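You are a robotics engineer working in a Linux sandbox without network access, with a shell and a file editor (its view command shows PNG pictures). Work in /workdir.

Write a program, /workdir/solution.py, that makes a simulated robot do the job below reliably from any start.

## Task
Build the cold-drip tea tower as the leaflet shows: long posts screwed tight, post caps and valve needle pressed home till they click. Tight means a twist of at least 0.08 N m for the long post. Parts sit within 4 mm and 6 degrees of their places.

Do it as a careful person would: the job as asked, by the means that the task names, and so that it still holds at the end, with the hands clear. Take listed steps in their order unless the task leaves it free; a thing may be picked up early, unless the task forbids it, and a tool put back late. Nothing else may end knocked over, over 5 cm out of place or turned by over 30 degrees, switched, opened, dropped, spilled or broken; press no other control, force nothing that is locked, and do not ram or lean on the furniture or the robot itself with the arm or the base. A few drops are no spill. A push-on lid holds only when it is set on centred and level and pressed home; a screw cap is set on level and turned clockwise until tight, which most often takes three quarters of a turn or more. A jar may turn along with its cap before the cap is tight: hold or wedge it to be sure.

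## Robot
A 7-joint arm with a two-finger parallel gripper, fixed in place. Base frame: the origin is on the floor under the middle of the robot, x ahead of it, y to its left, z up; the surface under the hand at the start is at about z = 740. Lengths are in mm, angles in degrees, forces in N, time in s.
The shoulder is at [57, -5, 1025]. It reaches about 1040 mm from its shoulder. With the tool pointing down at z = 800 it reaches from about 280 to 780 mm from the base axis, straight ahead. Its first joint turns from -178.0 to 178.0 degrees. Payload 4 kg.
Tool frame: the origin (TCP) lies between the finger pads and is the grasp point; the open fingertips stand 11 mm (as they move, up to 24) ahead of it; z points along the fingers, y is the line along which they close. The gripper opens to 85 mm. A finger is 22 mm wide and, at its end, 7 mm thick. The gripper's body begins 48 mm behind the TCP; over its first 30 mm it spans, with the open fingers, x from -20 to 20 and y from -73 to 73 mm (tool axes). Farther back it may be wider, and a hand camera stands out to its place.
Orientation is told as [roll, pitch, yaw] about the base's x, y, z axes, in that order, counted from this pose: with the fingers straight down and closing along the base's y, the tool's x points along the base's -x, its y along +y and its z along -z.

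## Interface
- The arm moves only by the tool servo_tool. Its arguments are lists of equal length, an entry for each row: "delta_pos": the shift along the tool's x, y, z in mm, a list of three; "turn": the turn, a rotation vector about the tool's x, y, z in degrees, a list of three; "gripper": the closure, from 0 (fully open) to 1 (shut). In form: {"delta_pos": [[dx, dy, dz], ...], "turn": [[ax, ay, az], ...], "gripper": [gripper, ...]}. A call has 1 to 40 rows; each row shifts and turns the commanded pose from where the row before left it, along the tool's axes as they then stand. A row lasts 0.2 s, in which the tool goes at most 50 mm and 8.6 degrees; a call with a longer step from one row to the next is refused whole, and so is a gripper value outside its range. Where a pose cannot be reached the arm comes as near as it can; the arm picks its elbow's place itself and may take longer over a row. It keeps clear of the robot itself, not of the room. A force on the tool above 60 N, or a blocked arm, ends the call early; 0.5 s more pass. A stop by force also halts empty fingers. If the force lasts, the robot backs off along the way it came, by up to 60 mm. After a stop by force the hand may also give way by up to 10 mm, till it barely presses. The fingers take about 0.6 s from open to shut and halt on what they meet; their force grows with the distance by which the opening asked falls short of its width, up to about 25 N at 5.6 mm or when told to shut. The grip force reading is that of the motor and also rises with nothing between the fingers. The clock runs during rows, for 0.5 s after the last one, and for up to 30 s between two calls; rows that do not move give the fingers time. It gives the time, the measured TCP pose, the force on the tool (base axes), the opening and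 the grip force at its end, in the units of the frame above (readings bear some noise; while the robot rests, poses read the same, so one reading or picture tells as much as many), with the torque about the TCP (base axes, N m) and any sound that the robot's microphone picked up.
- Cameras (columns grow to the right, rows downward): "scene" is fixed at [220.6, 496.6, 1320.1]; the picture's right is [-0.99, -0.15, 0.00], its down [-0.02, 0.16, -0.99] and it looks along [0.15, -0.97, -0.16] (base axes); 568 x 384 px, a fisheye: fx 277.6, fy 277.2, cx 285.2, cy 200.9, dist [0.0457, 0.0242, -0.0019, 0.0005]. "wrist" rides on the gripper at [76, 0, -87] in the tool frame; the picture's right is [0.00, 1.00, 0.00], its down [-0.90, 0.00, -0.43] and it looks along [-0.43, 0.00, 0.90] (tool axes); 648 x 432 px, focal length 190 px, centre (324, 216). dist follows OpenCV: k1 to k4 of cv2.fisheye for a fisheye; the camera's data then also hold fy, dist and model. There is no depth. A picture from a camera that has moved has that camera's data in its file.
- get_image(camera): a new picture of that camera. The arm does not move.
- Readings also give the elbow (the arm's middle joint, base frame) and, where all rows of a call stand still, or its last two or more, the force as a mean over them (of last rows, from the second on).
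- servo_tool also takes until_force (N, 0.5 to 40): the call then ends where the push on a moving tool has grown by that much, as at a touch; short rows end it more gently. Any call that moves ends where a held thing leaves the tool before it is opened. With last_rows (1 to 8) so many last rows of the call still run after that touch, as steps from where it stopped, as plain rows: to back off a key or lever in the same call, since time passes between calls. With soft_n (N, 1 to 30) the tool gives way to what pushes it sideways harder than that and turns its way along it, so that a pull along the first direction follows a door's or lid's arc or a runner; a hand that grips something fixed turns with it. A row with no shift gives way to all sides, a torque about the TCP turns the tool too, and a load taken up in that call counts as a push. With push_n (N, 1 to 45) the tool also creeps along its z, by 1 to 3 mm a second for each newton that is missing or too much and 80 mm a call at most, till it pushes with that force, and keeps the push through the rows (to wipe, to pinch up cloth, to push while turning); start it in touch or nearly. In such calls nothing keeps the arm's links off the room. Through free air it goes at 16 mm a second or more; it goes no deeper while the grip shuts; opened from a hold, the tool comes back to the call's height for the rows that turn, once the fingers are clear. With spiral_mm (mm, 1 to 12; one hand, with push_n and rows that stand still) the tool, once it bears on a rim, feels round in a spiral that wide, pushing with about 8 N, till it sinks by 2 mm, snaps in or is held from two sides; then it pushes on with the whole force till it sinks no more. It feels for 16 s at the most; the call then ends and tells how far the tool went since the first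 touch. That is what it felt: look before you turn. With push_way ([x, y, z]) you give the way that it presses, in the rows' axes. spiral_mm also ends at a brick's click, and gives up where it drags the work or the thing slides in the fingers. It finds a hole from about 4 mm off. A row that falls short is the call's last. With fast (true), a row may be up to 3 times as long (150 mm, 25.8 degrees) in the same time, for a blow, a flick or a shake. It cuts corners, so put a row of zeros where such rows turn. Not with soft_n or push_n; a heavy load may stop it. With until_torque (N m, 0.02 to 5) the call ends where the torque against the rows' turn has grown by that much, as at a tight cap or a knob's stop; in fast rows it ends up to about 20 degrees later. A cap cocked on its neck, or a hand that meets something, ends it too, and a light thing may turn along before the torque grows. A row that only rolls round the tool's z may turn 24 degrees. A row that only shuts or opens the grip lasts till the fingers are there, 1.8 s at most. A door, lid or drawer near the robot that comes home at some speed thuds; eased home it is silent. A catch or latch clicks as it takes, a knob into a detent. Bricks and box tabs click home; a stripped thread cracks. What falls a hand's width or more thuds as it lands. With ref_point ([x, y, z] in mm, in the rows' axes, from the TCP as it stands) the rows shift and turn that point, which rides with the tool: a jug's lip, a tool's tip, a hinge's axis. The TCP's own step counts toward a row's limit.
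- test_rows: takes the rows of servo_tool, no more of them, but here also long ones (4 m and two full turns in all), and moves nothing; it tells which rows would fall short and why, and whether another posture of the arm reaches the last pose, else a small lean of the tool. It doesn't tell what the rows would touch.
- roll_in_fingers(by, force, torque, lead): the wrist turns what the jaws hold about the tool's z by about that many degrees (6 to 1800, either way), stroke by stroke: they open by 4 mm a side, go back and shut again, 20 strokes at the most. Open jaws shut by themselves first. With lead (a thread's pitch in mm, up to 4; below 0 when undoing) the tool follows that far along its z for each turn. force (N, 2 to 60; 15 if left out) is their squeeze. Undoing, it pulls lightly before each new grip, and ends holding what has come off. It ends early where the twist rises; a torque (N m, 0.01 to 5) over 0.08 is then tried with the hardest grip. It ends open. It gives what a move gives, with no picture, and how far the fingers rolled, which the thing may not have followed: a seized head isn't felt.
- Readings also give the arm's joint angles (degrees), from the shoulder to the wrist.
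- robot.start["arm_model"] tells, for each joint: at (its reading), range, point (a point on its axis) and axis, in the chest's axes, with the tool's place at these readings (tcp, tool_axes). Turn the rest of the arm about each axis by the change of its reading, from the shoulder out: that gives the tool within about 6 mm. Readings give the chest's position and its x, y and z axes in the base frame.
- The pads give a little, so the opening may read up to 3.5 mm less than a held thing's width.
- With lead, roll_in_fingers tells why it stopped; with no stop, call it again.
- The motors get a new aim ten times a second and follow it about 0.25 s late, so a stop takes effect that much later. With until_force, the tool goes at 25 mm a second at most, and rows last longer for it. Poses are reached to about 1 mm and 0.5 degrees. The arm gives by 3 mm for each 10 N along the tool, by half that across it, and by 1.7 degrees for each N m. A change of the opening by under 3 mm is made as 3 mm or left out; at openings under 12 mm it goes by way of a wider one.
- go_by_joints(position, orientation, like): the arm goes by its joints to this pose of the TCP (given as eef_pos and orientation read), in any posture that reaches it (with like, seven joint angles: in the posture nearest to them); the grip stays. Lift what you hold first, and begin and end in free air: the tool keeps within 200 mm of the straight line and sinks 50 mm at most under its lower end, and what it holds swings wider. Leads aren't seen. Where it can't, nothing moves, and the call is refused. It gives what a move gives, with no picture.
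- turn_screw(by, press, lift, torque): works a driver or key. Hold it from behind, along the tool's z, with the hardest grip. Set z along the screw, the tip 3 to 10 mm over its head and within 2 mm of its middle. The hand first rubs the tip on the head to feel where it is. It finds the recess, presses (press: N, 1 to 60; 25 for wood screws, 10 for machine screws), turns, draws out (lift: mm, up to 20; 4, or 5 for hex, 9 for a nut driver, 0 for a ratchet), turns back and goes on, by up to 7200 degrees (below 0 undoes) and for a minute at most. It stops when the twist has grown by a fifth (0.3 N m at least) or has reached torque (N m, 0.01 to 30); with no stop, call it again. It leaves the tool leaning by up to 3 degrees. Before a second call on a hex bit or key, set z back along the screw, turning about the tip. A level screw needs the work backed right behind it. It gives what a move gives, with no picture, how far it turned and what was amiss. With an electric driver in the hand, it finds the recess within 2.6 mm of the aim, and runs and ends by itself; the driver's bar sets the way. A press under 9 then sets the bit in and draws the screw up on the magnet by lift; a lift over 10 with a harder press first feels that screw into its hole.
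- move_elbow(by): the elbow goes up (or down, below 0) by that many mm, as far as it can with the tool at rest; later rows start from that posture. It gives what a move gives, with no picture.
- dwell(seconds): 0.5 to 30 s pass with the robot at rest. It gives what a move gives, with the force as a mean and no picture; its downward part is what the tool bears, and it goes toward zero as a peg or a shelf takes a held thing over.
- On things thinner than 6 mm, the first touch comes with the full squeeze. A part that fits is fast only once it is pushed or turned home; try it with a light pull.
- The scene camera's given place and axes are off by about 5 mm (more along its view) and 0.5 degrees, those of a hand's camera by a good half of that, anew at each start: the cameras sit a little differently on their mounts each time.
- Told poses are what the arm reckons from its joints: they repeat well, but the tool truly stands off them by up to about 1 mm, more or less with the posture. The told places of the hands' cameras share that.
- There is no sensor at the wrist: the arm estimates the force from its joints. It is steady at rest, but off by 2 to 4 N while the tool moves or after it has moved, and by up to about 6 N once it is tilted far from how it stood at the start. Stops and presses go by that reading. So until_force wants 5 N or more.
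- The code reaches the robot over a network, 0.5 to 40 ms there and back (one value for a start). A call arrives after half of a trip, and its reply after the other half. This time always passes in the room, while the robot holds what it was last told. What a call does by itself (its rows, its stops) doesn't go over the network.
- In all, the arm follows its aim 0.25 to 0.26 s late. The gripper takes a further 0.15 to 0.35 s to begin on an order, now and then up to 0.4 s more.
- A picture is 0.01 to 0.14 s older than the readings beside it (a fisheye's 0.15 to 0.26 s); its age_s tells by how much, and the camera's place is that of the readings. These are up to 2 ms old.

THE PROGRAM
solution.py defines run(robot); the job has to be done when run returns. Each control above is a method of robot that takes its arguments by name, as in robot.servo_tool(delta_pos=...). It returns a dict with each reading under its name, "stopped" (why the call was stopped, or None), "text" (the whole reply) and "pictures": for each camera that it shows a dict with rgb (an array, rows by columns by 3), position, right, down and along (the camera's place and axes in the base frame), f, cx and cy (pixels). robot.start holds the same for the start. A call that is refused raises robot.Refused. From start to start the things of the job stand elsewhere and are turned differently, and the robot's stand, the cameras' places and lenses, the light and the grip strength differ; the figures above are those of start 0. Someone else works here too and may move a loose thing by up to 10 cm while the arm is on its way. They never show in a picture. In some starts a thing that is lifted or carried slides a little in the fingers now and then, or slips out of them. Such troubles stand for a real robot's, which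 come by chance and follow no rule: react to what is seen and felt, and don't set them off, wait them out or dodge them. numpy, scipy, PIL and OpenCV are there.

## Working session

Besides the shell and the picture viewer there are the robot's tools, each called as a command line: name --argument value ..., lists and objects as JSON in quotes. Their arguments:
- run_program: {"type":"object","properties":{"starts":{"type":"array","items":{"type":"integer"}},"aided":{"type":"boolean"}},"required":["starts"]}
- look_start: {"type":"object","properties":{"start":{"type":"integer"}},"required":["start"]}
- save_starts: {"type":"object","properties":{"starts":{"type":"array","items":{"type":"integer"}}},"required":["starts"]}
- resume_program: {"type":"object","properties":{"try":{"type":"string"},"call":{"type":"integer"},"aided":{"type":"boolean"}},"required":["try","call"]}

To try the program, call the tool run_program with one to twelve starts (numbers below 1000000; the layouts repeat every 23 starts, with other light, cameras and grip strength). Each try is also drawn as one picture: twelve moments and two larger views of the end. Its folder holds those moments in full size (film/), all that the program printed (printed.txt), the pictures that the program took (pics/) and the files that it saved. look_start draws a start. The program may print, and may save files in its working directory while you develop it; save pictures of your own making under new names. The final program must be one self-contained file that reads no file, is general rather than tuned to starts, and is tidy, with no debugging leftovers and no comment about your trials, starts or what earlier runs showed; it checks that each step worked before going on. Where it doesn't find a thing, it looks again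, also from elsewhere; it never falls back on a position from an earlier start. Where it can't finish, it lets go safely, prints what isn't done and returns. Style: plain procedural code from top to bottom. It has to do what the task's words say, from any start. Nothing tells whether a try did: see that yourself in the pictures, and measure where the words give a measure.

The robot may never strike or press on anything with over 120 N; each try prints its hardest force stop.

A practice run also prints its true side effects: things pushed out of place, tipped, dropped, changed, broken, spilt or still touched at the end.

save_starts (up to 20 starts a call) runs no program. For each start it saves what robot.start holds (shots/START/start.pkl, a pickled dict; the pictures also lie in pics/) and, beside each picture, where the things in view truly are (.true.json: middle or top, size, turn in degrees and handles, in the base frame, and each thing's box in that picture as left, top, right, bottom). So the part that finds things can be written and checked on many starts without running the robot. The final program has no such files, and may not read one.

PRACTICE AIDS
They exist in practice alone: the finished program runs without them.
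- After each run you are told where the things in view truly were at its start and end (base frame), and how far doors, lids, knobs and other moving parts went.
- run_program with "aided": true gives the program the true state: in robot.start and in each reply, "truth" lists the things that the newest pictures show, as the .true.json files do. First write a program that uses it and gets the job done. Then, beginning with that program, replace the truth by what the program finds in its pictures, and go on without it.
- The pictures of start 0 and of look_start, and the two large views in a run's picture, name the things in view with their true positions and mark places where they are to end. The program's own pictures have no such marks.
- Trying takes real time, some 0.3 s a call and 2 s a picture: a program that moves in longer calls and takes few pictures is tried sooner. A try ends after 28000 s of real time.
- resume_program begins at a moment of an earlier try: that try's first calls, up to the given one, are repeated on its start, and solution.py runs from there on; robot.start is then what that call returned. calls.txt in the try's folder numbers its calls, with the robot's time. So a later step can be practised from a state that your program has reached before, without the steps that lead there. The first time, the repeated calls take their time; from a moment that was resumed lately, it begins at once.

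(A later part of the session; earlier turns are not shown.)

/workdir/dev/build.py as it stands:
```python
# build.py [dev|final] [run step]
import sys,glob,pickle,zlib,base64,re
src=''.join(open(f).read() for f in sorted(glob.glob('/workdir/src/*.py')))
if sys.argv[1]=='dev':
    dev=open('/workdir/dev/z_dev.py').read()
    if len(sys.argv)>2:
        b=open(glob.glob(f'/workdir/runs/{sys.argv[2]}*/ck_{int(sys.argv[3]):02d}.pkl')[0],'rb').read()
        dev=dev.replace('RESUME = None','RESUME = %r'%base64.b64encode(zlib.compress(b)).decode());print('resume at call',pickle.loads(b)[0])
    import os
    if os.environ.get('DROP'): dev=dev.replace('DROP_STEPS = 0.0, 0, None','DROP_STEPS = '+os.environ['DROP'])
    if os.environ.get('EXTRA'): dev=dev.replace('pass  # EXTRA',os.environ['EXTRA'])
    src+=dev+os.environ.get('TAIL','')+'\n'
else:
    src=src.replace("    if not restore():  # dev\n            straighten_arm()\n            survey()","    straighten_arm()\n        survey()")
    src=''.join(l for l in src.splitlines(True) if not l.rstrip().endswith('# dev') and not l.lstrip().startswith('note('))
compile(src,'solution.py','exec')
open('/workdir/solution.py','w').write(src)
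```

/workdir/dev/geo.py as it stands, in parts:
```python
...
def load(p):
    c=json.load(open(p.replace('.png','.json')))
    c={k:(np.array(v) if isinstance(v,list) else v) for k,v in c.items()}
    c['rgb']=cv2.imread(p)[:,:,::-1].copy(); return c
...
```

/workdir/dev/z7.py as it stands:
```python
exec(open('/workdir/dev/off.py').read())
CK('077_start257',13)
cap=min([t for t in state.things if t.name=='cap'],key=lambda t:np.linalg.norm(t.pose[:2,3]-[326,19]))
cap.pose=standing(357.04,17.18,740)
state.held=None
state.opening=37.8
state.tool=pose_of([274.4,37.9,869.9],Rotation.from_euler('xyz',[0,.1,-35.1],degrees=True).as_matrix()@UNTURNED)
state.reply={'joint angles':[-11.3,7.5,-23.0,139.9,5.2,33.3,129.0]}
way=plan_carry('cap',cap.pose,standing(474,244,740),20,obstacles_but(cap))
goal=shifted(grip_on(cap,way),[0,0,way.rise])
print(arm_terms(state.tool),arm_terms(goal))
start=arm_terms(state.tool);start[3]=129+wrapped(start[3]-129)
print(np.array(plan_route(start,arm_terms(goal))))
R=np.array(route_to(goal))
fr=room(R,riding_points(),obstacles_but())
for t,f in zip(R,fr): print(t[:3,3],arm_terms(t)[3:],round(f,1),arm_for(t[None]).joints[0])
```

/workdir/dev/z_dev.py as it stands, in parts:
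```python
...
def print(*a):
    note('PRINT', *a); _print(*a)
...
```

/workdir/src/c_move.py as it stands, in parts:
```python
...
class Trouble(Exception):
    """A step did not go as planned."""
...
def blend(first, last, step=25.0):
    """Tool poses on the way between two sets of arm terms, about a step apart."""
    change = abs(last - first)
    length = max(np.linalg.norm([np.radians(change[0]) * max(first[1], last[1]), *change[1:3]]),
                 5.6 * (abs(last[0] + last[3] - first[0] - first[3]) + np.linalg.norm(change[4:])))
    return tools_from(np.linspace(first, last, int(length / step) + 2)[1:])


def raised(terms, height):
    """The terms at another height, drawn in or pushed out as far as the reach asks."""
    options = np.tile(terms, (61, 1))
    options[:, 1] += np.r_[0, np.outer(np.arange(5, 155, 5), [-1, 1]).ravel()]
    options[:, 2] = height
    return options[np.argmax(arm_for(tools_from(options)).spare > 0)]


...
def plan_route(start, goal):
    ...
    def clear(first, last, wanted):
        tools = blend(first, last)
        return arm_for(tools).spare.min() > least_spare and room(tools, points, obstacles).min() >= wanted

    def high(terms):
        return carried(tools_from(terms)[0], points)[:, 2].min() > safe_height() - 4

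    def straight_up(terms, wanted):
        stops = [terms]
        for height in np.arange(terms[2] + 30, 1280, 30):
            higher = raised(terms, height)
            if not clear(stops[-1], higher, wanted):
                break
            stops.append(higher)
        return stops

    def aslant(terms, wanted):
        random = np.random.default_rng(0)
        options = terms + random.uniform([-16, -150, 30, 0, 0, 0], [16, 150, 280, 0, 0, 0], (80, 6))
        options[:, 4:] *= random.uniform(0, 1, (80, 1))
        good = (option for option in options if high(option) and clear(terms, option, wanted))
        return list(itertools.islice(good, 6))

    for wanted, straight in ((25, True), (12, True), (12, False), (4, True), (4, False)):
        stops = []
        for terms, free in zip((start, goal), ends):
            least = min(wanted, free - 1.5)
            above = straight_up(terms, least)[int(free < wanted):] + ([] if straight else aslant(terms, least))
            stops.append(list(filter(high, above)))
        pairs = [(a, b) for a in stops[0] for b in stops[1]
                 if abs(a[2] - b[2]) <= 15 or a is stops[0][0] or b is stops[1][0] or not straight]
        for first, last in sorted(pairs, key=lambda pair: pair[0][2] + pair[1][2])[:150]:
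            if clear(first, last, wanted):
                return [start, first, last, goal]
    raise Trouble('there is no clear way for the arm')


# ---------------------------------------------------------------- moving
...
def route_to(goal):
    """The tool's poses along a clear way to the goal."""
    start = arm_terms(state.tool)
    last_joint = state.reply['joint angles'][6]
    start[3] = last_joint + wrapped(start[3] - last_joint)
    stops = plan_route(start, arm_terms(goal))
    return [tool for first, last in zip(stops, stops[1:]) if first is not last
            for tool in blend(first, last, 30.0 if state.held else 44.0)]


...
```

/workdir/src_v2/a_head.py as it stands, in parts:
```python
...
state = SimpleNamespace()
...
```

```bash
cd /workdir; python - <<'E'
p='src/c_move.py';s=open(p).read()
old=s[s.index("    def straight_up(terms, wanted):"):s.index("    raise Trouble('there is no clear way for the arm')")]
new='''    def straight_up(terms, wanted):
        """The ways up to each height; they bend only where the reach asks for it."""
        ways = [[terms]]
        for height in np.arange(terms[2] + 30, 1280, 30):
            (*before, last), higher = ways[-1], raised(terms, height)
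            if not clear(last, higher, wanted):
                break
            straight_on = before and before[-1][1] == last[1] == higher[1]
            ways.append(before + [higher] if straight_on else before + [last, higher])
        return ways

    def aslant(terms, wanted):
        random = np.random.default_rng(0)
        options = terms + random.uniform([-16, -150, 30, 0, 0, 0], [16, 150, 280, 0, 0, 0], (80, 6))
        options[:, 4:] *= random.uniform(0, 1, (80, 1))
        good = ([terms, option] for option in options if high(option) and clear(terms, option, wanted))
        return list(itertools.islice(good, 6))

    for wanted, straight in ((25, True), (12, True), (12, False), (4, True), (4, False)):
        ways = []
        for terms, free in zip((start, goal), ends):
            least = min(wanted, free - 1.5)
            above = straight_up(terms, least)[int(free < wanted):] + ([] if straight else aslant(terms, least))
            ways.append([way for way in above if high(way[-1])])
        pairs = [(up, down) for up in ways[0] for down in ways[1]
                 if abs(up[-1][2] - down[-1][2]) <= 15 or up is ways[0][0] or down is ways[1][0] or not straight]
        for up, down in sorted(pairs, key=lambda pair: pair[0][-1][2] + pair[1][-1][2])[:150]:
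            if clear(up[-1], down[-1], wanted):
                return up + down[::-1]
'''
s=s.replace(old,new)
s=s.replace('''    return [tool for first, last in zip(stops, stops[1:]) if first is not last
            for tool in blend(first, last, 30.0 if state.held else 44.0)]''','''    return [tool for first, last in zip(stops, stops[1:]) for tool in blend(first, last, 30.0 if state.held else 44.0)]''')
open(p,'w').write(s)
E
python dev/z7.py; grep -n "plan_route\|route_to" src/*.py
```

```text
[ 10.02 217.72 869.9  134.88   0.07   0.07] [  3.92 295.62 878.   121.08 -17.13 -10.33]
[[  10.02  217.72  869.9   134.88    0.07    0.07]
 [  10.02  217.72  899.9   134.88    0.07    0.07]
 [   3.92  335.62 1088.    121.08  -17.13  -10.33]
 [   3.92  325.62 1058.    121.08  -17.13  -10.33]
 [   3.92  315.62 1028.    121.08  -17.13  -10.33]
 [   3.92  300.62  998.    121.08  -17.13  -10.33]
 [   3.92  295.62  968.    121.08  -17.13  -10.33]
 [   3.92  295.62  878.    121.08  -17.13  -10.33]]
[274.4  37.9 899.9] [134.88   0.07   0.07] 30.0 [  9.92   1.44   0.   137.24  -0.11  41.39 135.06]
[294.45  37.16 931.25] [132.58  -2.8   -1.66] 30.0 [ 12.79  -1.24   0.   132.01   3.91  47.82 126.2 ]
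[314.53  35.72 962.6 ] [130.28  -5.66  -3.39] 30.0 [ 15.27  -2.77   0.   126.62   7.51  53.73 118.68]
[334.63  33.58 993.95] [127.98  -8.53  -5.13] 30.0 [ 17.4   -3.41   0.   121.1   10.85  59.23 112.24]
[ 354.72   30.73 1025.3 ] [125.68 -11.4   -6.86] 27.2 [ 19.18  -3.34   0.   115.46  14.05  64.42 106.75]
[ 374.8    27.18 1056.65] [123.38 -14.26  -8.59] 30.0 [ 20.64  -2.71   0.   109.72  17.17  69.33 102.09]
[ 394.84   22.93 1088.  ] [121.08 -17.13 -10.33] 30.0 [ 21.8   -1.62   0.   103.86  20.27  74.01  98.21]
[ 384.86   22.24 1058.  ] [121.08 -17.13 -10.33] 30.0 [ 22.42  -1.82   0.   109.71  20.96  68.93  95.52]
[ 374.88   21.56 1028.  ] [121.08 -17.13 -10.33] 14.4 [ 23.07  -1.55   0.   115.31  21.92  63.69  92.55]
[359.92  20.54 998.  ] [121.08 -17.13 -10.33] 13.5 [ 24.15  -1.41   0.   121.3   23.23  58.39  88.85]
[354.93  20.2  968.  ] [121.08 -17.13 -10.33] 7.9 [ 24.53   0.63   0.   125.82  25.07  52.53  85.24]
[354.93  20.2  938.  ] [121.08 -17.13 -10.33] 5.7 [ 24.53   3.94   0.   129.41  27.7   46.35  81.2 ]
[354.93  20.2  908.  ] [121.08 -17.13 -10.33] 14.1 [ 24.53   7.9    0.   132.67  31.5   40.07  76.  ]
[354.93  20.2  878.  ] [121.08 -17.13 -10.33] 2.8 [ 24.53  12.52   0.   135.55  37.13  33.86  68.96]
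src/c_move.py:172:def plan_route(start, goal):
src/c_move.py:335:def route_to(goal):
src/c_move.py:340:    stops = plan_route(start, arm_terms(goal))
src/c_move.py:352:    follow(route_to(drawn_in)[:40])
src/c_move.py:369:    go_through(route_to(goal))
```

```bash
cd /workdir; sed -n '/^_run = run/,$p' runs/077_start257/solution.py | tail -n +8 | cut -c1-220; grep -n "DROP_STEPS = " runs/077_start257/solution.py
```

```text
_fetch, PUSHED = fetch, set()
def fetch(step):
    parts = [p for p in state.things if p.name == step.name and not p.built]
    part = max(parts, key=lambda p: lean_of(p.pose))
    key = (state.done, lean_of(part.pose) > 15)
    if key not in PUSHED and (key[1] or state.done in (3, 4, 7, 8, 12, 13, 18, 19)):
        PUSHED.add(key)
        at = middle_of(part.name, part.pose)
        if push_free(part): return note("PUSHED from", part.name, at.round(), round(lean_of(part.pose)))
        note("NOPUSH", part.name, round(lean_of(part.pose)))
    _fetch(step)
_lift_off = lift_off
def lift_off(part, way):
    if abs(grip_on(part, way)[2, 1]) > 0.1: note("ROLL", part.name, abs(grip_on(part, way)[2, 1]))
    _lift_off(part, way)

2400:DROP_RATE, DROP_SALT, DROP_STEPS = 0.7, 12, (3, 7, 9, 13, 18)
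```

```bash
cd /workdir; sed -n '/^_fetch, PUSHED/,$p' runs/077_start257/solution.py > dev/tail_push.py; TAIL="$(cat dev/tail_push.py)" python dev/build.py dev 077_start257 13; diff <(sed -n '/^def best_stance/,/^def top_of/p' runs/077_start257/solution.py) <(sed -n '/^def best_stance/,/^def top_of/p' solution.py)
```

```text
resume at call 811
13c13
<     merit = np.where(possible & (rolls < 0.65), 20.0, -np.inf)
---
>     merit = np.where(possible & (rolls < np.interp(state.setbacks, [1, 3], [0.3, 0.65])), 20.0, -np.inf)
33c33
<     merit -= 0.025 * abs(turns - LIKED_TURNS[state.setbacks]) + (20 * abs(rolls - 0.58) if ample == 20 and 60 < lean_of(pose) < 120 else 60 * rolls)
---
>     merit -= 0.025 * abs(turns - LIKED_TURNS[state.setbacks]) + 60 * rolls
```

resume_program --try "077_start257" --call 811 --aided true

```text
start 257: the program ran to its end; ended at 2192 s after 297 calls; force stops 0; side effects: none; picture: runs/078_start257/film.png
truly, at the start (base frame, mm): tower base middle [488.0, 11.0, 757.0], turned 103.0 degrees; short post middle [497.0, 390.0, 791.0], turned 97.0 degrees; short post middle [547.0, 396.0, 791.0], turned 97.0 degrees; short post middle [597.0, 402.0, 791.0], turned 97.0 degrees; shelf ring middle [399.0, 242.0, 747.0], turned 110.0 degrees; shelf ring middle [601.0, 242.0, 747.0], turned 161.0 degrees; glass carafe middle [554.0, -180.0, 779.0], turned 95.0 degrees; carafe funnel middle [790.0, -275.0, 748.0], turned -2.0 degrees; short leaf glass middle [529.0, -297.0, 767.0], turned -114.0 degrees; tall water glass middle [558.0, -448.0, 787.0], turned -8.0 degrees; stemmed leaf filter middle [323.0, -375.0, 777.0], turned -108.0 degrees; drip spreader middle [447.0, -296.0, 748.0], turned -107.0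 degrees; ice grid middle [464.0, -157.0, 773.0], turned -96.0 degrees; wooden lid middle [367.0, -174.0, 748.0], turned 125.0 degrees; long post middle [492.0, 438.0, 827.0], turned 97.0 degrees; post cap middle [317.0, 70.0, 750.0], turned -14.0 degrees
truly, at the end (base frame, mm): tower base middle [488.0, 11.0, 757.0], turned 103.0 degrees; short post middle [424.0, -4.0, 959.0], turned 60.0 degrees; short post middle [507.0, 75.0, 959.0], turned 52.0 degrees; shelf ring middle [488.0, 11.0, 987.0], turned -17.0 degrees; shelf ring middle [488.0, 12.0, 906.0], turned 103.0 degrees; glass carafe middle [488.0, 11.0, 803.0], turned 159.0 degrees; carafe funnel middle [488.0, 12.0, 843.0], turned -159.0 degrees; short leaf glass middle [488.0, 12.0, 894.0], turned -105.0 degrees; tall water glass middle [488.0, 11.0, 1003.0], turned 35.0 degrees; drip spreader middle [488.0, 12.0, 932.0], turned -59.0 degrees; ice grid middle [488.0, 12.0, 1031.0], turned -44.0 degrees; wooden lid middle [489.0, 11.0, 1052.0], turned 168.0 degrees; long post middle [424.0, -4.0, 845.0], turned 80.0 degrees; post cap middle [424.0, -4.0, 1005.0], turned -52.0 degrees; long post middle [533.0, -37.0, 845.0], turned 50.0 degrees; post cap middle [507.0, 75.0, 1005.0], turned 42.0 degrees
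END done 20 cpu 53 time 2191.5 MB 242
```

```bash
cd /workdir; grep -E "PUSH|ASIDE|STOP|PRINT|tight" runs/078_start257/log.txt | cut -c1-160; python dev/build.py final; python dev/lint.py solution.py; awk 'length>120' solution.py | wc -l; wc -l solution.py; grep -n -i -E "note\(|# dev|truth|pickle|open\(" solution.py; cp solution.py final_v3.py; md5sum solution.py
```

```text
[811] PUSH [326.49  19.14 740.     0.    -0.  ] 40 45 [  5.71 237.39 770.02  91.79 -19.99  -0.62]
[818] PUSHED from cap [326.  19. 750.] 0
[835] ASIDE cap [357.08  17.88 740.    -0.     0.  ] [474. 244. 740.   0.   0.] 0.0 room 3.59
[1008] PUSH [ 464.51 -156.38  740.     -0.      0.  ] 40 0 [-26.33 460.75 770.02  58.49  17.05 -10.45]
[1015] PUSHED from ice grid [ 465. -156.  773.] 0
[1055] PUSH [ 367.28 -173.6   740.      0.     -0.  ] 40 0 [-24.81 310.79 767.5   55.06   0.     0.  ]
[1062] PUSHED from lid [ 367. -174.  749.] 0
[1108] PRINT END done 20 cpu 53 time 2191.5 MB 242
2323 lines; longest [120, 120, 120, 120, 120] over 130: 0
['def bring_into_open(part):', '    return any(bring_into_open(thing) for thing in sorted(loose, key=lambda thing: distance_to(thing, points).min()))', '    elif not any(put_ready(part, step, obstacles_but(part)) or bring_into_open(part) or push_free(part)']
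0
2323 solution.py
2110:def bring_into_open(part):
2119:    return any(bring_into_open(thing) for thing in sorted(loose, key=lambda thing: distance_to(thing, points).min()))
2192:    elif not any(put_ready(part, step, obstacles_but(part)) or bring_into_open(part) or push_free(part)
6414870c720972c58e9708af539653fc  solution.py
```

run_program --starts '[261,262,263,264,265,266,267,268,269,270]' --aided false

```text
start 261: the program ran to its end; ended at 1219 s after 604 calls; force stops 0; side effects: none; picture: runs/079_start261/film.png
truly, at the start (base frame, mm): tower base middle [464.0, 80.0, 757.0], turned -90.0 degrees; short post middle [451.0, 440.0, 791.0], turned 99.0 degrees; short post middle [501.0, 448.0, 791.0], turned 99.0 degrees; short post middle [550.0, 456.0, 791.0], turned 99.0 degrees; shelf ring middle [349.0, 292.0, 747.0], turned 110.0 degrees; shelf ring middle [541.0, 292.0, 747.0], turned 160.0 degrees; glass carafe middle [619.0, 82.0, 779.0], turned -94.0 degrees; carafe funnel middle [496.0, -61.0, 748.0], turned 163.0 degrees; short leaf glass middle [437.0, -238.0, 767.0], turned -53.0 degrees; tall water glass middle [706.0, -164.0, 787.0], turned 154.0 degrees; stemmed leaf filter middle [341.0, -232.0, 777.0], turned 72.0 degrees; drip spreader middle [287.0, -145.0, 748.0], turned -129.0 degrees; ice grid middle [456.0, -396.0, 773.0], turned -63.0 degrees; wooden lid middle [645.0, -64.0, 748.0], turned 58.0 degrees; long post middle [444.0, 488.0, 827.0], turned 99.0 degrees; post cap middle [305.0, 136.0, 750.0], turned 31.0 degrees
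truly, at the end (base frame, mm): tower base middle [464.0, 80.0, 757.0], turned -90.0 degrees; short post middle [531.0, 80.0, 959.0], turned 65.0 degrees; short post middle [432.0, 137.0, 959.0], turned 84.0 degrees; shelf ring middle [464.0, 80.0, 987.0], turned 150.0 degrees; shelf ring middle [464.0, 80.0, 906.0], turned 150.0 degrees; glass carafe middle [465.0, 80.0, 803.0], turned -39.0 degrees; carafe funnel middle [464.0, 81.0, 843.0], turned 161.0 degrees; short leaf glass middle [465.0, 80.0, 894.0], turned -147.0 degrees; tall water glass middle [464.0, 80.0, 1003.0], turned 179.0 degrees; drip spreader middle [466.0, 81.0, 932.0], turned -90.0 degrees; ice grid middle [464.0, 80.0, 1031.0], turned -7.0 degrees; wooden lid middle [464.0, 80.0, 1052.0], turned 72.0 degrees; long post middle [431.0, 137.0, 845.0], turned 90.0 degrees; post cap middle [432.0, 23.0, 1005.0], turned 161.0 degrees; long post middle [431.0, 23.0, 845.0], turned 77.0 degrees; post cap middle [531.0, 80.0, 1005.0], turned 17.0 degrees
Trouble: the funnel is not where it was

start 262: the program ran to its end; ended at 1182 s after 594 calls; force stops 0; side effects: none; picture: runs/079_start262/film.png
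truly, at the start (base frame, mm): tower base middle [464.0, 80.0, 757.0], turned -90.0 degrees; short post middle [487.0, 459.0, 791.0], turned 108.0 degrees; short post middle [535.0, 474.0, 791.0], turned 108.0 degrees; short post middle [583.0, 490.0, 791.0], turned 108.0 degrees; shelf ring middle [349.0, 292.0, 747.0], turned 110.0 degrees; shelf ring middle [577.0, 308.0, 747.0], turned 168.0 degrees; glass carafe middle [647.0, 7.0, 779.0], turned 173.0 degrees; carafe funnel middle [628.0, 120.0, 748.0], turned -133.0 degrees; short leaf glass middle [524.0, -352.0, 766.0], turned -178.0 degrees; tall water glass middle [748.0, -151.0, 787.0], turned 62.0 degrees; stemmed leaf filter middle [319.0, 80.0, 777.0], turned -161.0 degrees; drip spreader middle [433.0, -82.0, 748.0], turned 142.0 degrees; ice grid middle [654.0, -84.0, 773.0], turned -65.0 degrees; wooden lid middle [448.0, -453.0, 748.0], turned -145.0 degrees; long post middle [473.0, 505.0, 827.0], turned 108.0 degrees; post cap middle [262.0, -130.0, 750.0], turned -26.0 degrees
truly, at the end (base frame, mm): tower base middle [464.0, 80.0, 757.0], turned -90.0 degrees; short post middle [431.0, 137.0, 959.0], turned 108.0 degrees; shelf ring middle [463.0, 80.0, 987.0], turned 150.0 degrees; shelf ring middle [463.0, 81.0, 906.0], turned 150.0 degrees; glass carafe middle [464.0, 80.0, 803.0], turned -127.0 degrees; tall water glass middle [463.0, 80.0, 1003.0], turned 82.0 degrees; ice grid middle [463.0, 80.0, 1031.0], turned -44.0 degrees; wooden lid middle [463.0, 79.0, 1052.0], turned 176.0 degrees; long post middle [431.0, 137.0, 845.0], turned 94.0 degrees; post cap middle [431.0, 23.0, 1005.0], turned 16.0 degrees; post cap middle [530.0, 80.0, 1005.0], turned 8.0 degrees; long post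 middle [530.0, 80.0, 845.0], turned 82.0 degrees; post cap middle [431.0, 137.0, 1005.0], turned 77.0 degrees; copper valve needle middle [463.0, 80.0, 1019.0], turned 67.0 degrees

start 263: the program ran to its end; ended at 1131 s after 567 calls; force stops 0; side effects: none; picture: runs/079_start263/film.png
truly, at the start (base frame, mm): tower base middle [614.0, 30.0, 757.0], turned -90.0 degrees; short post middle [537.0, 400.0, 791.0], turned 98.0 degrees; short post middle [586.0, 408.0, 791.0], turned 98.0 degrees; short post middle [636.0, 415.0, 791.0], turned 98.0 degrees; shelf ring middle [512.0, 245.0, 747.0], turned 114.0 degrees; shelf ring middle [726.0, 235.0, 747.0], turned 175.0 degrees; glass carafe middle [863.0, -92.0, 779.0], turned 36.0 degrees; carafe funnel middle [578.0, -461.0, 748.0], turned -51.0 degrees; short leaf glass middle [466.0, -312.0, 776.0], turned -179.0 degrees; tall water glass middle [835.0, -258.0, 787.0], turned 2.0 degrees; stemmed leaf filter middle [621.0, -134.0, 777.0], turned 1.0 degrees; drip spreader middle [559.0, -275.0, 748.0], turned 95.0 degrees; ice grid middle [492.0, -442.0, 773.0], turned 75.0 degrees; wooden lid middle [458.0, -160.0, 748.0], turned 146.0 degrees; long post middle [530.0, 448.0, 827.0], turned 98.0 degrees; post cap middle [781.0, 4.0, 750.0], turned 64.0 degrees
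truly, at the end (base frame, mm): tower base middle [614.0, 30.0, 757.0], turned -90.0 degrees; short post middle [581.0, 87.0, 959.0], turned 79.0 degrees; short post middle [681.0, 30.0, 959.0], turned 68.0 degrees; shelf ring middle [615.0, 30.0, 906.0], turned 150.0 degrees; shelf ring middle [615.0, 30.0, 987.0], turned -90.0 degrees; glass carafe middle [615.0, 30.0, 803.0], turned 103.0 degrees; carafe funnel middle [614.0, 31.0, 843.0], turned 49.0 degrees; short leaf glass middle [616.0, 30.0, 894.0], turned -139.0 degrees; tall water glass middle [615.0, 30.0, 1003.0], turned 17.0 degrees; drip spreader middle [617.0, 30.0, 932.0], turned 130.0 degrees; ice grid middle [616.0, 30.0, 1031.0], turned 125.0 degrees; wooden lid middle [615.0, 30.0, 1052.0], turned 171.0 degrees; long post middle [581.0, -27.0, 845.0], turned 48.0 degrees; post cap middle [681.0, 30.0, 1005.0], turned 29.0 degrees; long post middle [581.0, 87.0, 845.0], turned 100.0 degrees; post cap middle [582.0, -27.0, 1005.0], turned -128.0 degrees

start 264: the program ran to its end; ended at 1170 s after 591 calls; force stops 0; side effects: none; picture: runs/079_start264/film.png
truly, at the start (base frame, mm): tower base middle [433.0, 70.0, 757.0], turned -84.0 degrees; short post middle [456.0, 471.0, 791.0], turned 77.0 degrees; short post middle [505.0, 460.0, 791.0], turned 77.0 degrees; short post middle [553.0, 448.0, 791.0], turned 77.0 degrees; shelf ring middle [349.0, 292.0, 747.0], turned 110.0 degrees; shelf ring middle [572.0, 292.0, 747.0], turned -165.0 degrees; glass carafe middle [508.0, -99.0, 779.0], turned -102.0 degrees; carafe funnel middle [407.0, -165.0, 748.0], turned -39.0 degrees; short leaf glass middle [663.0, 49.0, 776.0], turned -9.0 degrees; tall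 water glass middle [311.0, -167.0, 787.0], turned 94.0 degrees; stemmed leaf filter middle [687.0, -200.0, 777.0], turned -6.0 degrees; drip spreader middle [545.0, -434.0, 748.0], turned -146.0 degrees; ice grid middle [353.0, -373.0, 773.0], turned -44.0 degrees; wooden lid middle [272.0, -28.0, 748.0], turned -131.0 degrees; long post middle [467.0, 518.0, 827.0], turned 77.0 degrees; post cap middle [730.0, -12.0, 750.0], turned -14.0 degrees
truly, at the end (base frame, mm): tower base middle [433.0, 69.0, 757.0], turned -84.0 degrees; short post middle [395.0, 123.0, 959.0], turned 99.0 degrees; shelf ring middle [434.0, 69.0, 987.0], turned 156.0 degrees; shelf ring middle [434.0, 69.0, 906.0], turned 156.0 degrees; glass carafe middle [433.0, 69.0, 803.0], turned -30.0 degrees; tall water glass middle [434.0, 69.0, 1003.0], turned 141.0 degrees; ice grid middle [434.0, 69.0, 1031.0], turned 27.0 degrees; wooden lid middle [433.0, 70.0, 1052.0], turned -95.0 degrees; long post middle [395.0, 123.0, 845.0], turned 102.0 degrees; post cap middle [406.0, 9.0, 1005.0], turned -13.0 degrees; post cap middle [395.0, 123.0, 1005.0], turned 110.0 degrees; long post middle [499.0, 76.0, 845.0], turned 44.0 degrees; post cap middle [499.0, 76.0, 1005.0], turned -154.0 degrees; copper valve needle middle [434.0, 69.0, 1019.0], turned 30.0 degrees
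Trouble: the lid slipped out of the fingers

start 265: the program ran to its end; ended at 1105 s after 548 calls; force stops 0; side effects: none; picture: runs/079_start265/film.png
truly, at the start (base frame, mm): tower base middle [514.0, -70.0, 757.0], turned -90.0 degrees; short post middle [442.0, 323.0, 791.0], turned 81.0 degrees; short post middle [491.0, 315.0, 791.0], turned 81.0 degrees; short post middle [540.0, 306.0, 791.0], turned 81.0 degrees; shelf ring middle [394.0, 166.0, 747.0], turned 109.0 degrees; shelf ring middle [591.0, 142.0, 747.0], turned 160.0 degrees; glass carafe middle [569.0, -255.0, 779.0], turned 171.0 degrees; carafe funnel middle [358.0, -2.0, 748.0], turned -83.0 degrees; short leaf glass middle [754.0, -163.0, 776.0], turned -3.0 degrees; tall water glass middle [590.0, -587.0, 787.0], turned 55.0 degrees; stemmed leaf filter middle [673.0, -128.0, 777.0], turned -32.0 degrees; drip spreader middle [810.0, -474.0, 748.0], turned -80.0 degrees; ice grid middle [416.0, -433.0, 773.0], turned -31.0 degrees; wooden lid middle [394.0, -245.0, 748.0], turned -35.0 degrees; long post middle [449.0, 370.0, 827.0], turned 81.0 degrees; post cap middle [472.0, -510.0, 750.0], turned 45.0 degrees
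truly, at the end (base frame, mm): tower base middle [514.0, -70.0, 757.0], turned -90.0 degrees; short post middle [481.0, -127.0, 959.0], turned 51.0 degrees; short post middle [481.0, -13.0, 959.0], turned 66.0 degrees; shelf ring middle [514.0, -70.0, 906.0], turned 30.0 degrees; shelf ring middle [514.0, -71.0, 987.0], turned 150.0 degrees; glass carafe middle [515.0, -70.0, 803.0], turned 136.0 degrees; carafe funnel middle [514.0, -70.0, 843.0], turned -44.0 degrees; short leaf glass middle [514.0, -70.0, 894.0], turned 2.0 degrees; tall water glass middle [513.0, -71.0, 1003.0], turned 94.0 degrees; drip spreader middle [514.0, -70.0, 932.0], turned -40.0 degrees; ice grid middle [514.0, -71.0, 1031.0], turned 9.0 degrees; wooden lid middle [514.0, -71.0, 1052.0], turned -11.0 degrees; long post middle [481.0, -127.0, 845.0], turned 56.0 degrees; post cap middle [580.0, -70.0, 1005.0], turned 97.0 degrees; long post middle [580.0, -70.0, 845.0], turned 30.0 degrees; post cap middle [481.0, -13.0, 1005.0], turned -167.0 degrees

start 266: the program ran to its end; ended at 1185 s after 593 calls; force stops 0; side effects: none; picture: runs/079_start266/film.png
truly, at the start (base frame, mm): tower base middle [500.0, 126.0, 757.0], turned 177.0 degrees; short post middle [450.0, 499.0, 791.0], turned 94.0 degrees; short post middle [500.0, 503.0, 791.0], turned 94.0 degrees; short post middle [550.0, 507.0, 791.0], turned 94.0 degrees; shelf ring middle [367.0, 345.0, 747.0], turned -1.0 degrees; shelf ring middle [559.0, 325.0, 747.0], turned 176.0 degrees; glass carafe middle [497.0, -44.0, 779.0], turned 78.0 degrees; carafe funnel middle [595.0, -26.0, 748.0], turned -157.0 degrees; short leaf glass middle [382.0, -169.0, 776.0], turned -90.0 degrees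; tall water glass middle [450.0, -381.0, 787.0], turned -128.0 degrees; stemmed leaf filter middle [291.0, -116.0, 777.0], turned 172.0 degrees; drip spreader middle [303.0, -278.0, 748.0], turned -128.0 degrees; ice grid middle [419.0, -268.0, 773.0], turned 101.0 degrees; wooden lid middle [296.0, -8.0, 748.0], turned -26.0 degrees; long post middle [446.0, 547.0, 827.0], turned 94.0 degrees; post cap middle [444.0, -147.0, 750.0], turned 22.0 degrees
truly, at the end (base frame, mm): tower base middle [500.0, 126.0, 757.0], turned 177.0 degrees; short post middle [559.0, 156.0, 959.0], turned 82.0 degrees; short post middle [445.0, 162.0, 959.0], turned 86.0 degrees; shelf ring middle [500.0, 126.0, 987.0], turned 57.0 degrees; shelf ring middle [501.0, 126.0, 906.0], turned 177.0 degrees; glass carafe middle [501.0, 125.0, 803.0], turned 50.0 degrees; short leaf glass middle [502.0, 126.0, 894.0], turned -43.0 degrees; tall water glass middle [501.0, 125.0, 1003.0], turned -86.0 degrees; drip spreader middle [503.0, 126.0, 932.0], turned -51.0 degrees; ice grid middle [501.0, 125.0, 1031.0], turned 133.0 degrees; wooden lid middle [500.0, 125.0, 1052.0], turned -9.0 degrees; long post middle [559.0, 156.0, 845.0], turned 82.0 degrees; post cap middle [497.0, 60.0, 1005.0], turned 50.0 degrees; long post middle [445.0, 162.0, 845.0], turned 86.0 degrees; post cap middle [559.0, 156.0, 1005.0], turned 120.0 degrees; post cap middle [445.0, 162.0, 1005.0], turned 81.0 degrees
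Trouble: the spreader is not where it was

start 267: the program ran to its end; ended at 1178 s after 582 calls; force stops 0; side effects: none; picture: runs/079_start267/film.png
truly, at the start (base frame, mm): tower base middle [514.0, 30.0, 757.0], turned -90.0 degrees; short post middle [482.0, 399.0, 791.0], turned 89.0 degrees; short post middle [532.0, 398.0, 791.0], turned 89.0 degrees; short post middle [582.0, 397.0, 791.0], turned 89.0 degrees; shelf ring middle [357.0, 259.0, 747.0], turned 7.0 degrees; shelf ring middle [600.0, 248.0, 747.0], turned -115.0 degrees; glass carafe middle [686.0, -13.0, 779.0], turned -100.0 degrees; carafe funnel middle [509.0, -175.0, 748.0], turned 69.0 degrees; short leaf glass middle [715.0, -125.0, 776.0], turned -124.0 degrees; tall water glass middle [726.0, -290.0, 787.0], turned 151.0 degrees; stemmed leaf filter middle [506.0, -373.0, 777.0], turned -168.0 degrees; drip spreader middle [419.0, -178.0, 748.0], turned 175.0 degrees; ice grid middle [364.0, -446.0, 773.0], turned 125.0 degrees; wooden lid middle [341.0, -51.0, 748.0], turned -50.0 degrees; long post middle [483.0, 447.0, 827.0], turned 89.0 degrees; post cap middle [370.0, 97.0, 750.0], turned 96.0 degrees
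truly, at the end (base frame, mm): tower base middle [514.0, 30.0, 757.0], turned -90.0 degrees; short post middle [482.0, 87.0, 959.0], turned 79.0 degrees; short post middle [581.0, 30.0, 959.0], turned 52.0 degrees; shelf ring middle [514.0, 30.0, 987.0], turned 30.0 degrees; shelf ring middle [515.0, 30.0, 906.0], turned -90.0 degrees; glass carafe middle [515.0, 30.0, 803.0], turned -41.0 degrees; short leaf glass middle [515.0, 30.0, 894.0], turned 157.0 degrees; tall water glass middle [515.0, 29.0, 1003.0], turned -180.0 degrees; ice grid middle [515.0, 29.0, 1031.0], turned -176.0 degrees; wooden lid middle [514.0, 29.0, 1052.0], turned 84.0 degrees; long post middle [482.0, 87.0, 845.0], turned 79.0 degrees; post cap middle [481.0, -27.0, 1005.0], turned -10.0 degrees; long post middle [580.0, 30.0, 845.0], turned 48.0 degrees; post cap middle [581.0, 30.0, 1005.0], turned 134.0 degrees; post cap middle [482.0, 87.0, 1005.0], turned -37.0 degrees; copper valve needle middle [515.0, 29.0, 1019.0], turned 49.0 degrees
Trouble: the leaf glass slipped out of the fingers

start 268: the program ran to its end; ended at 1090 s after 540 calls; force stops 0; side effects: none; picture: runs/079_start268/film.png
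truly, at the start (base frame, mm): tower base middle [514.0, -20.0, 757.0], turned -90.0 degrees; short post middle [548.0, 355.0, 791.0], turned 91.0 degrees; short post middle [598.0, 356.0, 791.0], turned 91.0 degrees; short post middle [648.0, 357.0, 791.0], turned 91.0 degrees; shelf ring middle [394.0, 196.0, 747.0], turned 110.0 degrees; shelf ring middle [604.0, 202.0, 747.0], turned 150.0 degrees; glass carafe middle [630.0, -193.0, 779.0], turned 30.0 degrees; carafe funnel middle [660.0, -47.0, 748.0], turned 1.0 degrees; short leaf glass middle [657.0, -305.0, 784.0], turned 86.0 degrees; tall water glass middle [376.0, -191.0, 787.0], turned 27.0 degrees; stemmed leaf filter middle [439.0, -508.0, 777.0], turned 130.0 degrees; drip spreader middle [556.0, -404.0, 748.0], turned -59.0 degrees; ice grid middle [318.0, -444.0, 773.0], turned -148.0 degrees; wooden lid middle [334.0, -69.0, 748.0], turned 122.0 degrees; long post middle [547.0, 403.0, 827.0], turned 91.0 degrees; post cap middle [354.0, -323.0, 750.0], turned 160.0 degrees
truly, at the end (base frame, mm): tower base middle [514.0, -20.0, 757.0], turned -90.0 degrees; short post middle [482.0, 37.0, 959.0], turned 66.0 degrees; shelf ring middle [515.0, -20.0, 987.0], turned 30.0 degrees; shelf ring middle [515.0, -20.0, 906.0], turned 150.0 degrees; glass carafe middle [515.0, -20.0, 803.0], turned -11.0 degrees; tall water glass middle [515.0, -19.0, 1003.0], turned 57.0 degrees; drip spreader middle [515.0, -20.0, 932.0], turned -24.0 degrees; ice grid middle [514.0, -19.0, 1031.0], turned -87.0 degrees; wooden lid middle [514.0, -19.0, 1052.0], turned 16.0 degrees; long post middle [481.0, 37.0, 845.0], turned 77.0 degrees; post cap middle [481.0, -77.0, 1005.0], turned -160.0 degrees;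 long post middle [481.0, -77.0, 845.0], turned 52.0 degrees; post cap middle [581.0, -20.0, 1005.0], turned 17.0 degrees; long post middle [580.0, -20.0, 845.0], turned 56.0 degrees; post cap middle [482.0, 37.0, 1005.0], turned 45.0 degrees; copper valve needle middle [515.0, -19.0, 1019.0], turned 49.0 degrees

start 269: the program ran to its end; ended at 1371 s after 702 calls; force stops 0; side effects: none; picture: runs/079_start269/film.png
truly, at the start (base frame, mm): tower base middle [540.0, -22.0, 757.0], turned -88.0 degrees; short post middle [596.0, 377.0, 791.0], turned 74.0 degrees; short post middle [645.0, 364.0, 791.0], turned 74.0 degrees; short post middle [693.0, 351.0, 791.0], turned 74.0 degrees; shelf ring middle [443.0, 196.0, 747.0], turned 109.0 degrees; shelf ring middle [645.0, 200.0, 747.0], turned 160.0 degrees; glass carafe middle [750.0, -151.0, 779.0], turned 167.0 degrees; carafe funnel middle [635.0, -221.0, 748.0], turned 41.0 degrees; short leaf glass middle [724.0, -231.0, 767.0], turned 2.0 degrees; tall water glass middle [536.0, -540.0, 787.0], turned 80.0 degrees; stemmed leaf filter middle [433.0, -207.0, 777.0], turned 116.0 degrees; drip spreader middle [376.0, 26.0, 748.0], turned -119.0 degrees; ice grid middle [435.0, -407.0, 773.0], turned -89.0 degrees; wooden lid middle [526.0, -298.0, 748.0], turned 27.0 degrees; long post middle [609.0, 424.0, 827.0], turned 74.0 degrees; post cap middle [359.0, -458.0, 750.0], turned 145.0 degrees
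truly, at the end (base frame, mm): tower base middle [540.0, -22.0, 757.0], turned -88.0 degrees; short post middle [509.0, -80.0, 959.0], turned 50.0 degrees; shelf ring middle [540.0, -23.0, 987.0], turned 151.0 degrees; shelf ring middle [540.0, -22.0, 906.0], turned 151.0 degrees; glass carafe middle [541.0, -23.0, 803.0], turned 68.0 degrees; tall water glass middle [539.0, -23.0, 1003.0], turned 112.0 degrees; ice grid middle [540.0, -23.0, 1031.0], turned -48.0 degrees; wooden lid middle [540.0, -23.0, 1052.0], turned 58.0 degrees; post cap middle [509.0, -80.0, 1005.0], turned 157.0 degrees; long post middle [509.0, -80.0, 845.0], turned 41.0 degrees; post cap middle [606.0, -20.0, 1005.0], turned 111.0 degrees; long post middle [606.0, -20.0, 845.0], turned 42.0 degrees; post cap middle [506.0, 34.0, 1005.0], turned -11.0 degrees; copper valve needle middle [539.0, -23.0, 1019.0], turned 32.0 degrees
Trouble: the cap slipped out of the fingers

start 270: the program ran to its end; ended at 1174 s after 586 calls; force stops 0; side effects: none; picture: runs/079_start270/film.png
truly, at the start (base frame, mm): tower base middle [514.0, 130.0, 757.0], turned -90.0 degrees; short post middle [473.0, 523.0, 791.0], turned 111.0 degrees; short post middle [520.0, 540.0, 791.0], turned 111.0 degrees; short post middle [567.0, 558.0, 791.0], turned 111.0 degrees; shelf ring middle [387.0, 357.0, 747.0], turned -3.0 degrees; shelf ring middle [594.0, 358.0, 747.0], turned 159.0 degrees; glass carafe middle [351.0, 84.0, 779.0], turned -135.0 degrees; carafe funnel middle [520.0, -21.0, 748.0], turned 179.0 degrees; short leaf glass middle [568.0, -403.0, 776.0], turned -30.0 degrees; tall water glass middle [339.0, -237.0, 787.0], turned 177.0 degrees; stemmed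 leaf filter middle [783.0, -91.0, 777.0], turned -148.0 degrees; drip spreader middle [695.0, 46.0, 748.0], turned -123.0 degrees; ice grid middle [443.0, -226.0, 773.0], turned -40.0 degrees; wooden lid middle [315.0, 190.0, 748.0], turned 107.0 degrees; long post middle [456.0, 568.0, 827.0], turned 111.0 degrees; post cap middle [520.0, -213.0, 750.0], turned 12.0 degrees
truly, at the end (base frame, mm): tower base middle [514.0, 130.0, 757.0], turned -90.0 degrees; short post middle [481.0, 187.0, 959.0], turned 116.0 degrees; shelf ring middle [515.0, 130.0, 987.0], turned 30.0 degrees; shelf ring middle [515.0, 130.0, 906.0], turned 150.0 degrees; glass carafe middle [515.0, 130.0, 803.0], turned -90.0 degrees; tall water glass middle [516.0, 130.0, 1003.0], turned -121.0 degrees; ice grid middle [515.0, 130.0, 1031.0], turned 6.0 degrees; wooden lid middle [515.0, 130.0, 1052.0], turned 89.0 degrees; long post middle [481.0, 187.0, 845.0], turned 82.0 degrees; post cap middle [482.0, 73.0, 1005.0], turned 31.0 degrees; post cap middle [581.0, 130.0, 1005.0], turned 60.0 degrees; long post middle [580.0, 130.0, 845.0], turned 78.0 degrees; post cap middle [481.0, 187.0, 1005.0], turned -112.0 degrees; copper valve needle middle [515.0, 130.0, 1019.0], turned 64.0 degrees
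Trouble: the spreader is not where it was
```

```bash
cd /workdir; ls runs/079_start263; cat dev/visits.py; cat dev/ends.py | head -30; python dev/visits.py v/x.png $(ls runs | grep ^079)
```

```text
calls.txt
film
film.png
pics
printed.txt
solution.py
# visits.py out.png run... : for each try, the last picture of each visit of the hand over the tower's middle, and the very last one
import sys,glob,json,re,numpy as np
from PIL import Image,ImageDraw
rows=[]
for r in sys.argv[2:]:
    js=sorted(glob.glob(f'runs/{r}/pics/*_wrist.json'),key=lambda f:int(re.findall(r'(\d+)_wrist',f)[0]))
    D=[json.load(open(f)) for f in js]
    def tcp(d):
        R=np.array([d['right'],d['down'],d['along']]).T
        M=np.array([[0,1,0],[-0.9026,0,-0.4305],[-0.4305,0,0.9026]]).T
        T=R@M.T
        return np.array(d['position'])-T@[76.35,0,-86],T
    P=[tcp(d) for d in D]
    # the tower's axis, from the last picture (the hand draws back straight over the lid)
    c=P[-1][0][:2]
    over=[np.linalg.norm(p[:2]-c)<28 for p,_ in P]
    idx=[i for i in range(30,len(P)) if over[i] and (i+1==len(P) or not over[i+1])]
    tiles=[]
    for i in idx:
        d=D[i];R=np.array([d['right'],d['down'],d['along']]).T
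        l=(np.r_[c,P[i][0][2]-75]-d['position'])@R;u=np.array([d['cx'],d['cy']])+d['f']*l[:2]/l[2]
        im=Image.open(js[i][:-4]+'png').convert('RGB').crop((u[0]-55,u[1]-60,u[0]+55,u[1]+50)).resize((132,132))
        ImageDraw.Draw(im).text((2,2),r[-3:]+':'+re.findall(r'(\d+)_wrist',js[i])[0],fill='yellow');tiles.append(im)
    rows.append(tiles)
W=max(map(len,rows));S=Image.new('RGB',(132*W,132*len(rows)))
for y,t in enumerate(rows):
    for x,im in enumerate(t):S.paste(im,(132*x,132*y))
S.save(sys.argv[1]);print(S.size)
# final true offsets from the base's axis
import sys,glob,pickle,numpy as np
np.set_printoptions(precision=1,suppress=True,linewidth=200)
cols=['glass carafe','carafe funnel','shelf ring','short leaf glass','stemmed leaf filter','drip spreader','shelf ring2','tall water glass','copper valve needle','ice grid','wooden lid']
print(' '*12,[c.split()[-1][:6] for c in cols])
for pre in sys.argv[1:]:
  for f in sorted(glob.glob(f'/workdir/runs/{pre}*/truth.pkl')):
    T=pickle.load(open(f,'rb'));last={}
    for c,t in T:
        b=[x for x in t if x['name']=='tower base']
        if b: base=np.array(b[0]['centre'][:2])
        for x in t:
            d=np.array(x['centre'][:2])-base
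            if np.linalg.norm(d)<8: last[x['name']+('2' if x['name']=='shelf ring' and x['centre'][2]>950 else '')]=(d,x['tilt'])
    if 'drip spreader' in last: print(f.split('/')[-2],' '.join('%5.1f/%-2d'%(np.linalg.norm(last[c][0]),last[c][1]) if c in last else '    -   ' for c in cols))
(1584, 1320)
```

View /workdir/v/x.png

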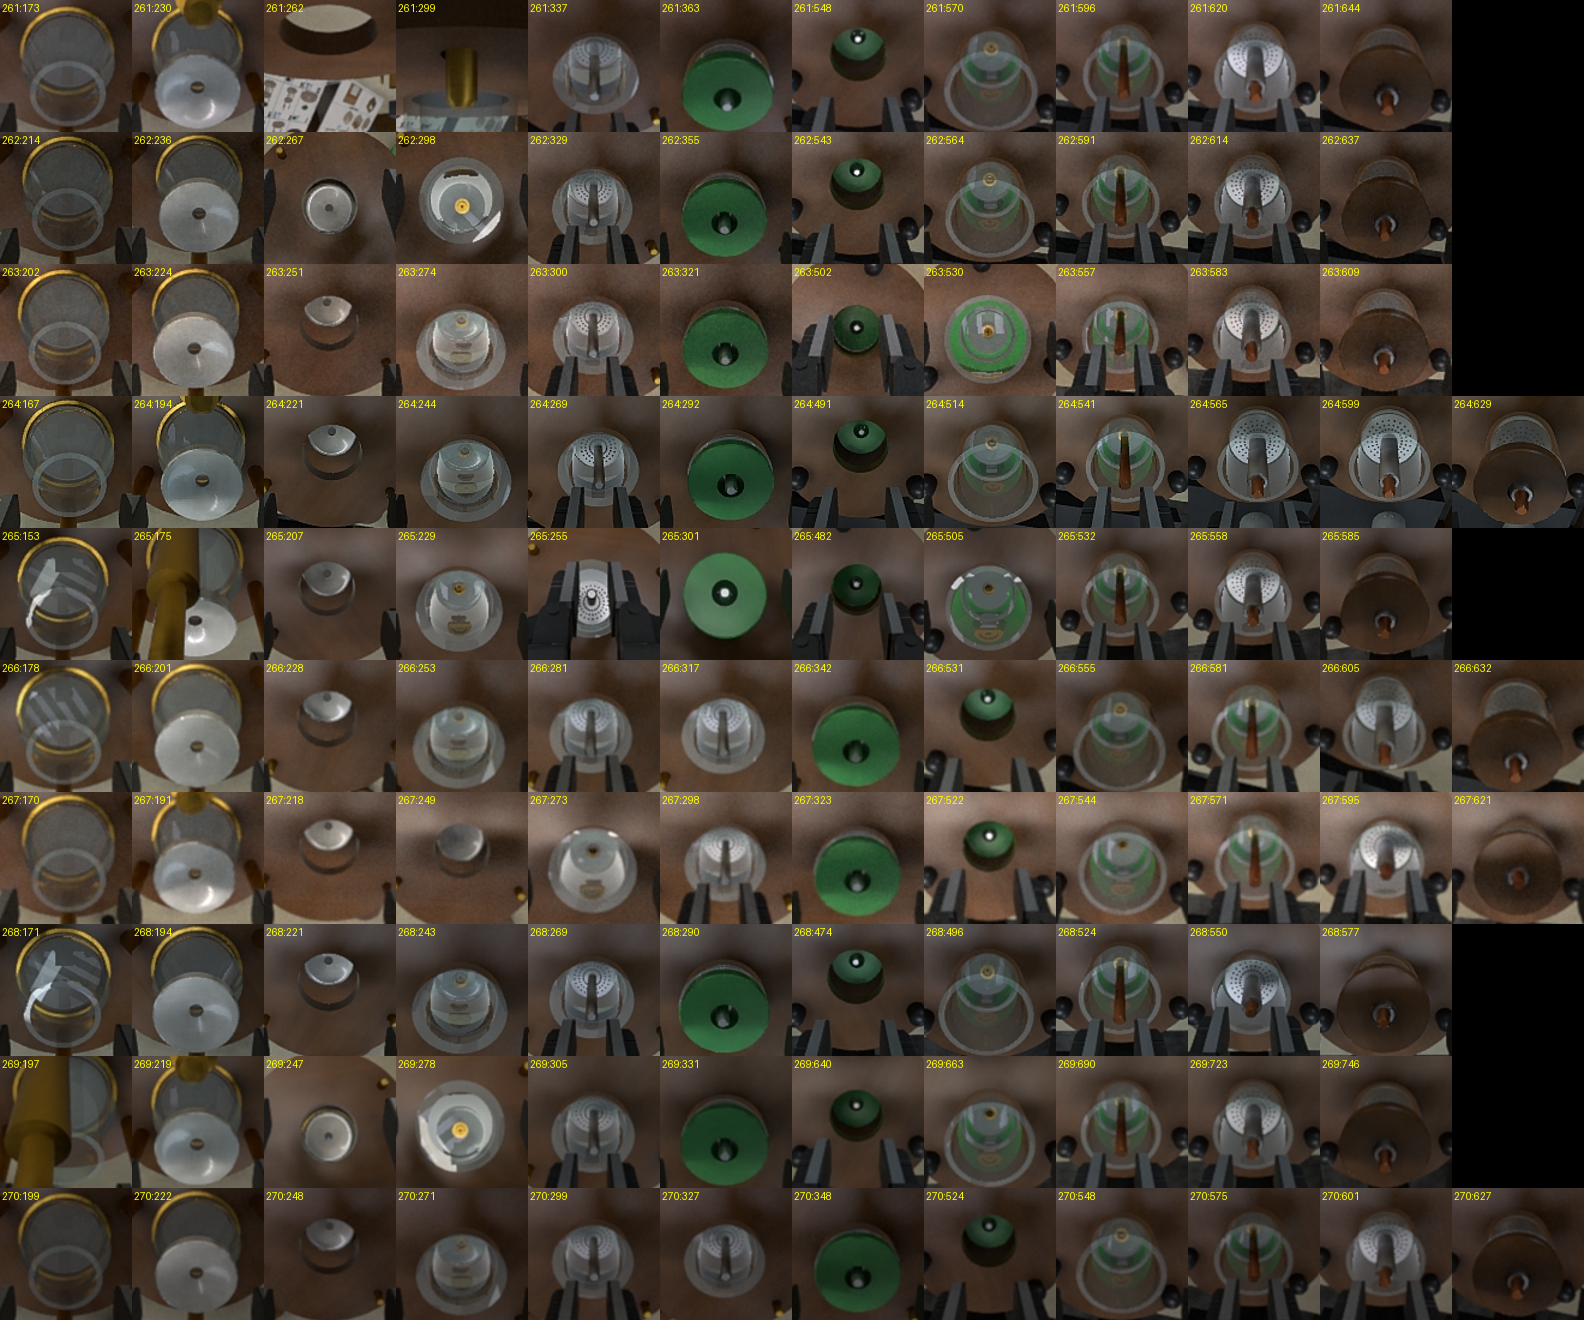

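```bash
cd /workdir; cat > dev/ends2.py <<'E'
import sys,glob,pickle,numpy as np
np.set_printoptions(precision=1,suppress=True,linewidth=200)
cols=['glass carafe','carafe funnel','shelf ring','short leaf glass','stemmed leaf filter','drip spreader','shelf ring2','tall water glass','ice grid','wooden lid']
A={c:[] for c in cols}
for f in sorted(glob.glob('/workdir/runs/0[4-7]*/truth.pkl')):
    T=pickle.load(open(f,'rb'));last={};base=None
    for c,t in T:
        b=[x for x in t if x['name']=='tower base']
        if b: base=np.array(b[0]['centre'][:2])
        if base is None: continue
        for x in t:
            d=np.array(x['centre'][:2])-base
            if np.linalg.norm(d)<8: last[x['name']+('2' if x['name']=='shelf ring' and x['centre'][2]>950 else '')]=d
    if 'drip spreader' in last and 'wooden lid' in last:
        for c in cols:
            if c in last: A[c].append(last[c])
for c in cols:
    a=np.array(A[c]);n=np.linalg.norm(a,axis=1);print(c.ljust(22),len(a),'mean',a.mean(0),'sd',a.std(0),'top',np.sort(n)[-6:])
print(T[-1][1][0])
E
python dev/ends2.py
```

```text
glass carafe           90 mean [0.2 0. ] sd [0.7 0.6] top [1.4 1.4 1.4 1.4 1.4 2.2]
carafe funnel          90 mean [-0.  -0.1] sd [0.7 0.7] top [2. 2. 2. 2. 2. 2.]
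shelf ring             90 mean [0.3 0. ] sd [0.5 0.6] top [1.4 1.4 1.4 1.4 1.4 1.4]
short leaf glass       90 mean [ 0.6 -0. ] sd [0.8 0.9] top [2.2 2.2 2.2 2.2 2.2 2.2]
stemmed leaf filter    90 mean [ 0.6 -0.1] sd [0.9 1. ] top [2.2 2.2 2.2 2.2 2.8 3.2]
drip spreader          90 mean [0.8 0. ] sd [0.8 1. ] top [2.2 2.2 2.2 2.8 2.8 3. ]
shelf ring2            90 mean [ 0.3 -0. ] sd [0.6 0.6] top [1.4 1.4 1.4 1.4 1.4 1.4]
tall water glass       90 mean [0.1 0. ] sd [0.8 0.9] top [2.  2.2 2.2 2.2 2.2 2.2]
ice grid               90 mean [0.3 0. ] sd [1.  0.9] top [2.  2.2 2.2 2.2 2.2 2.2]
wooden lid             90 mean [ 0.3 -0.1] sd [0.9 0.9] top [2.  2.2 2.2 2.2 2.2 2.2]
{'name': 'tower base', 'centre': [488.0, 11.0, 757.0], 'size': [190.0, 190.0, 35.0], 'yaw': 103.0, 'tilt': 0, 'foot_top_z': [740.0, 775.0]}
```

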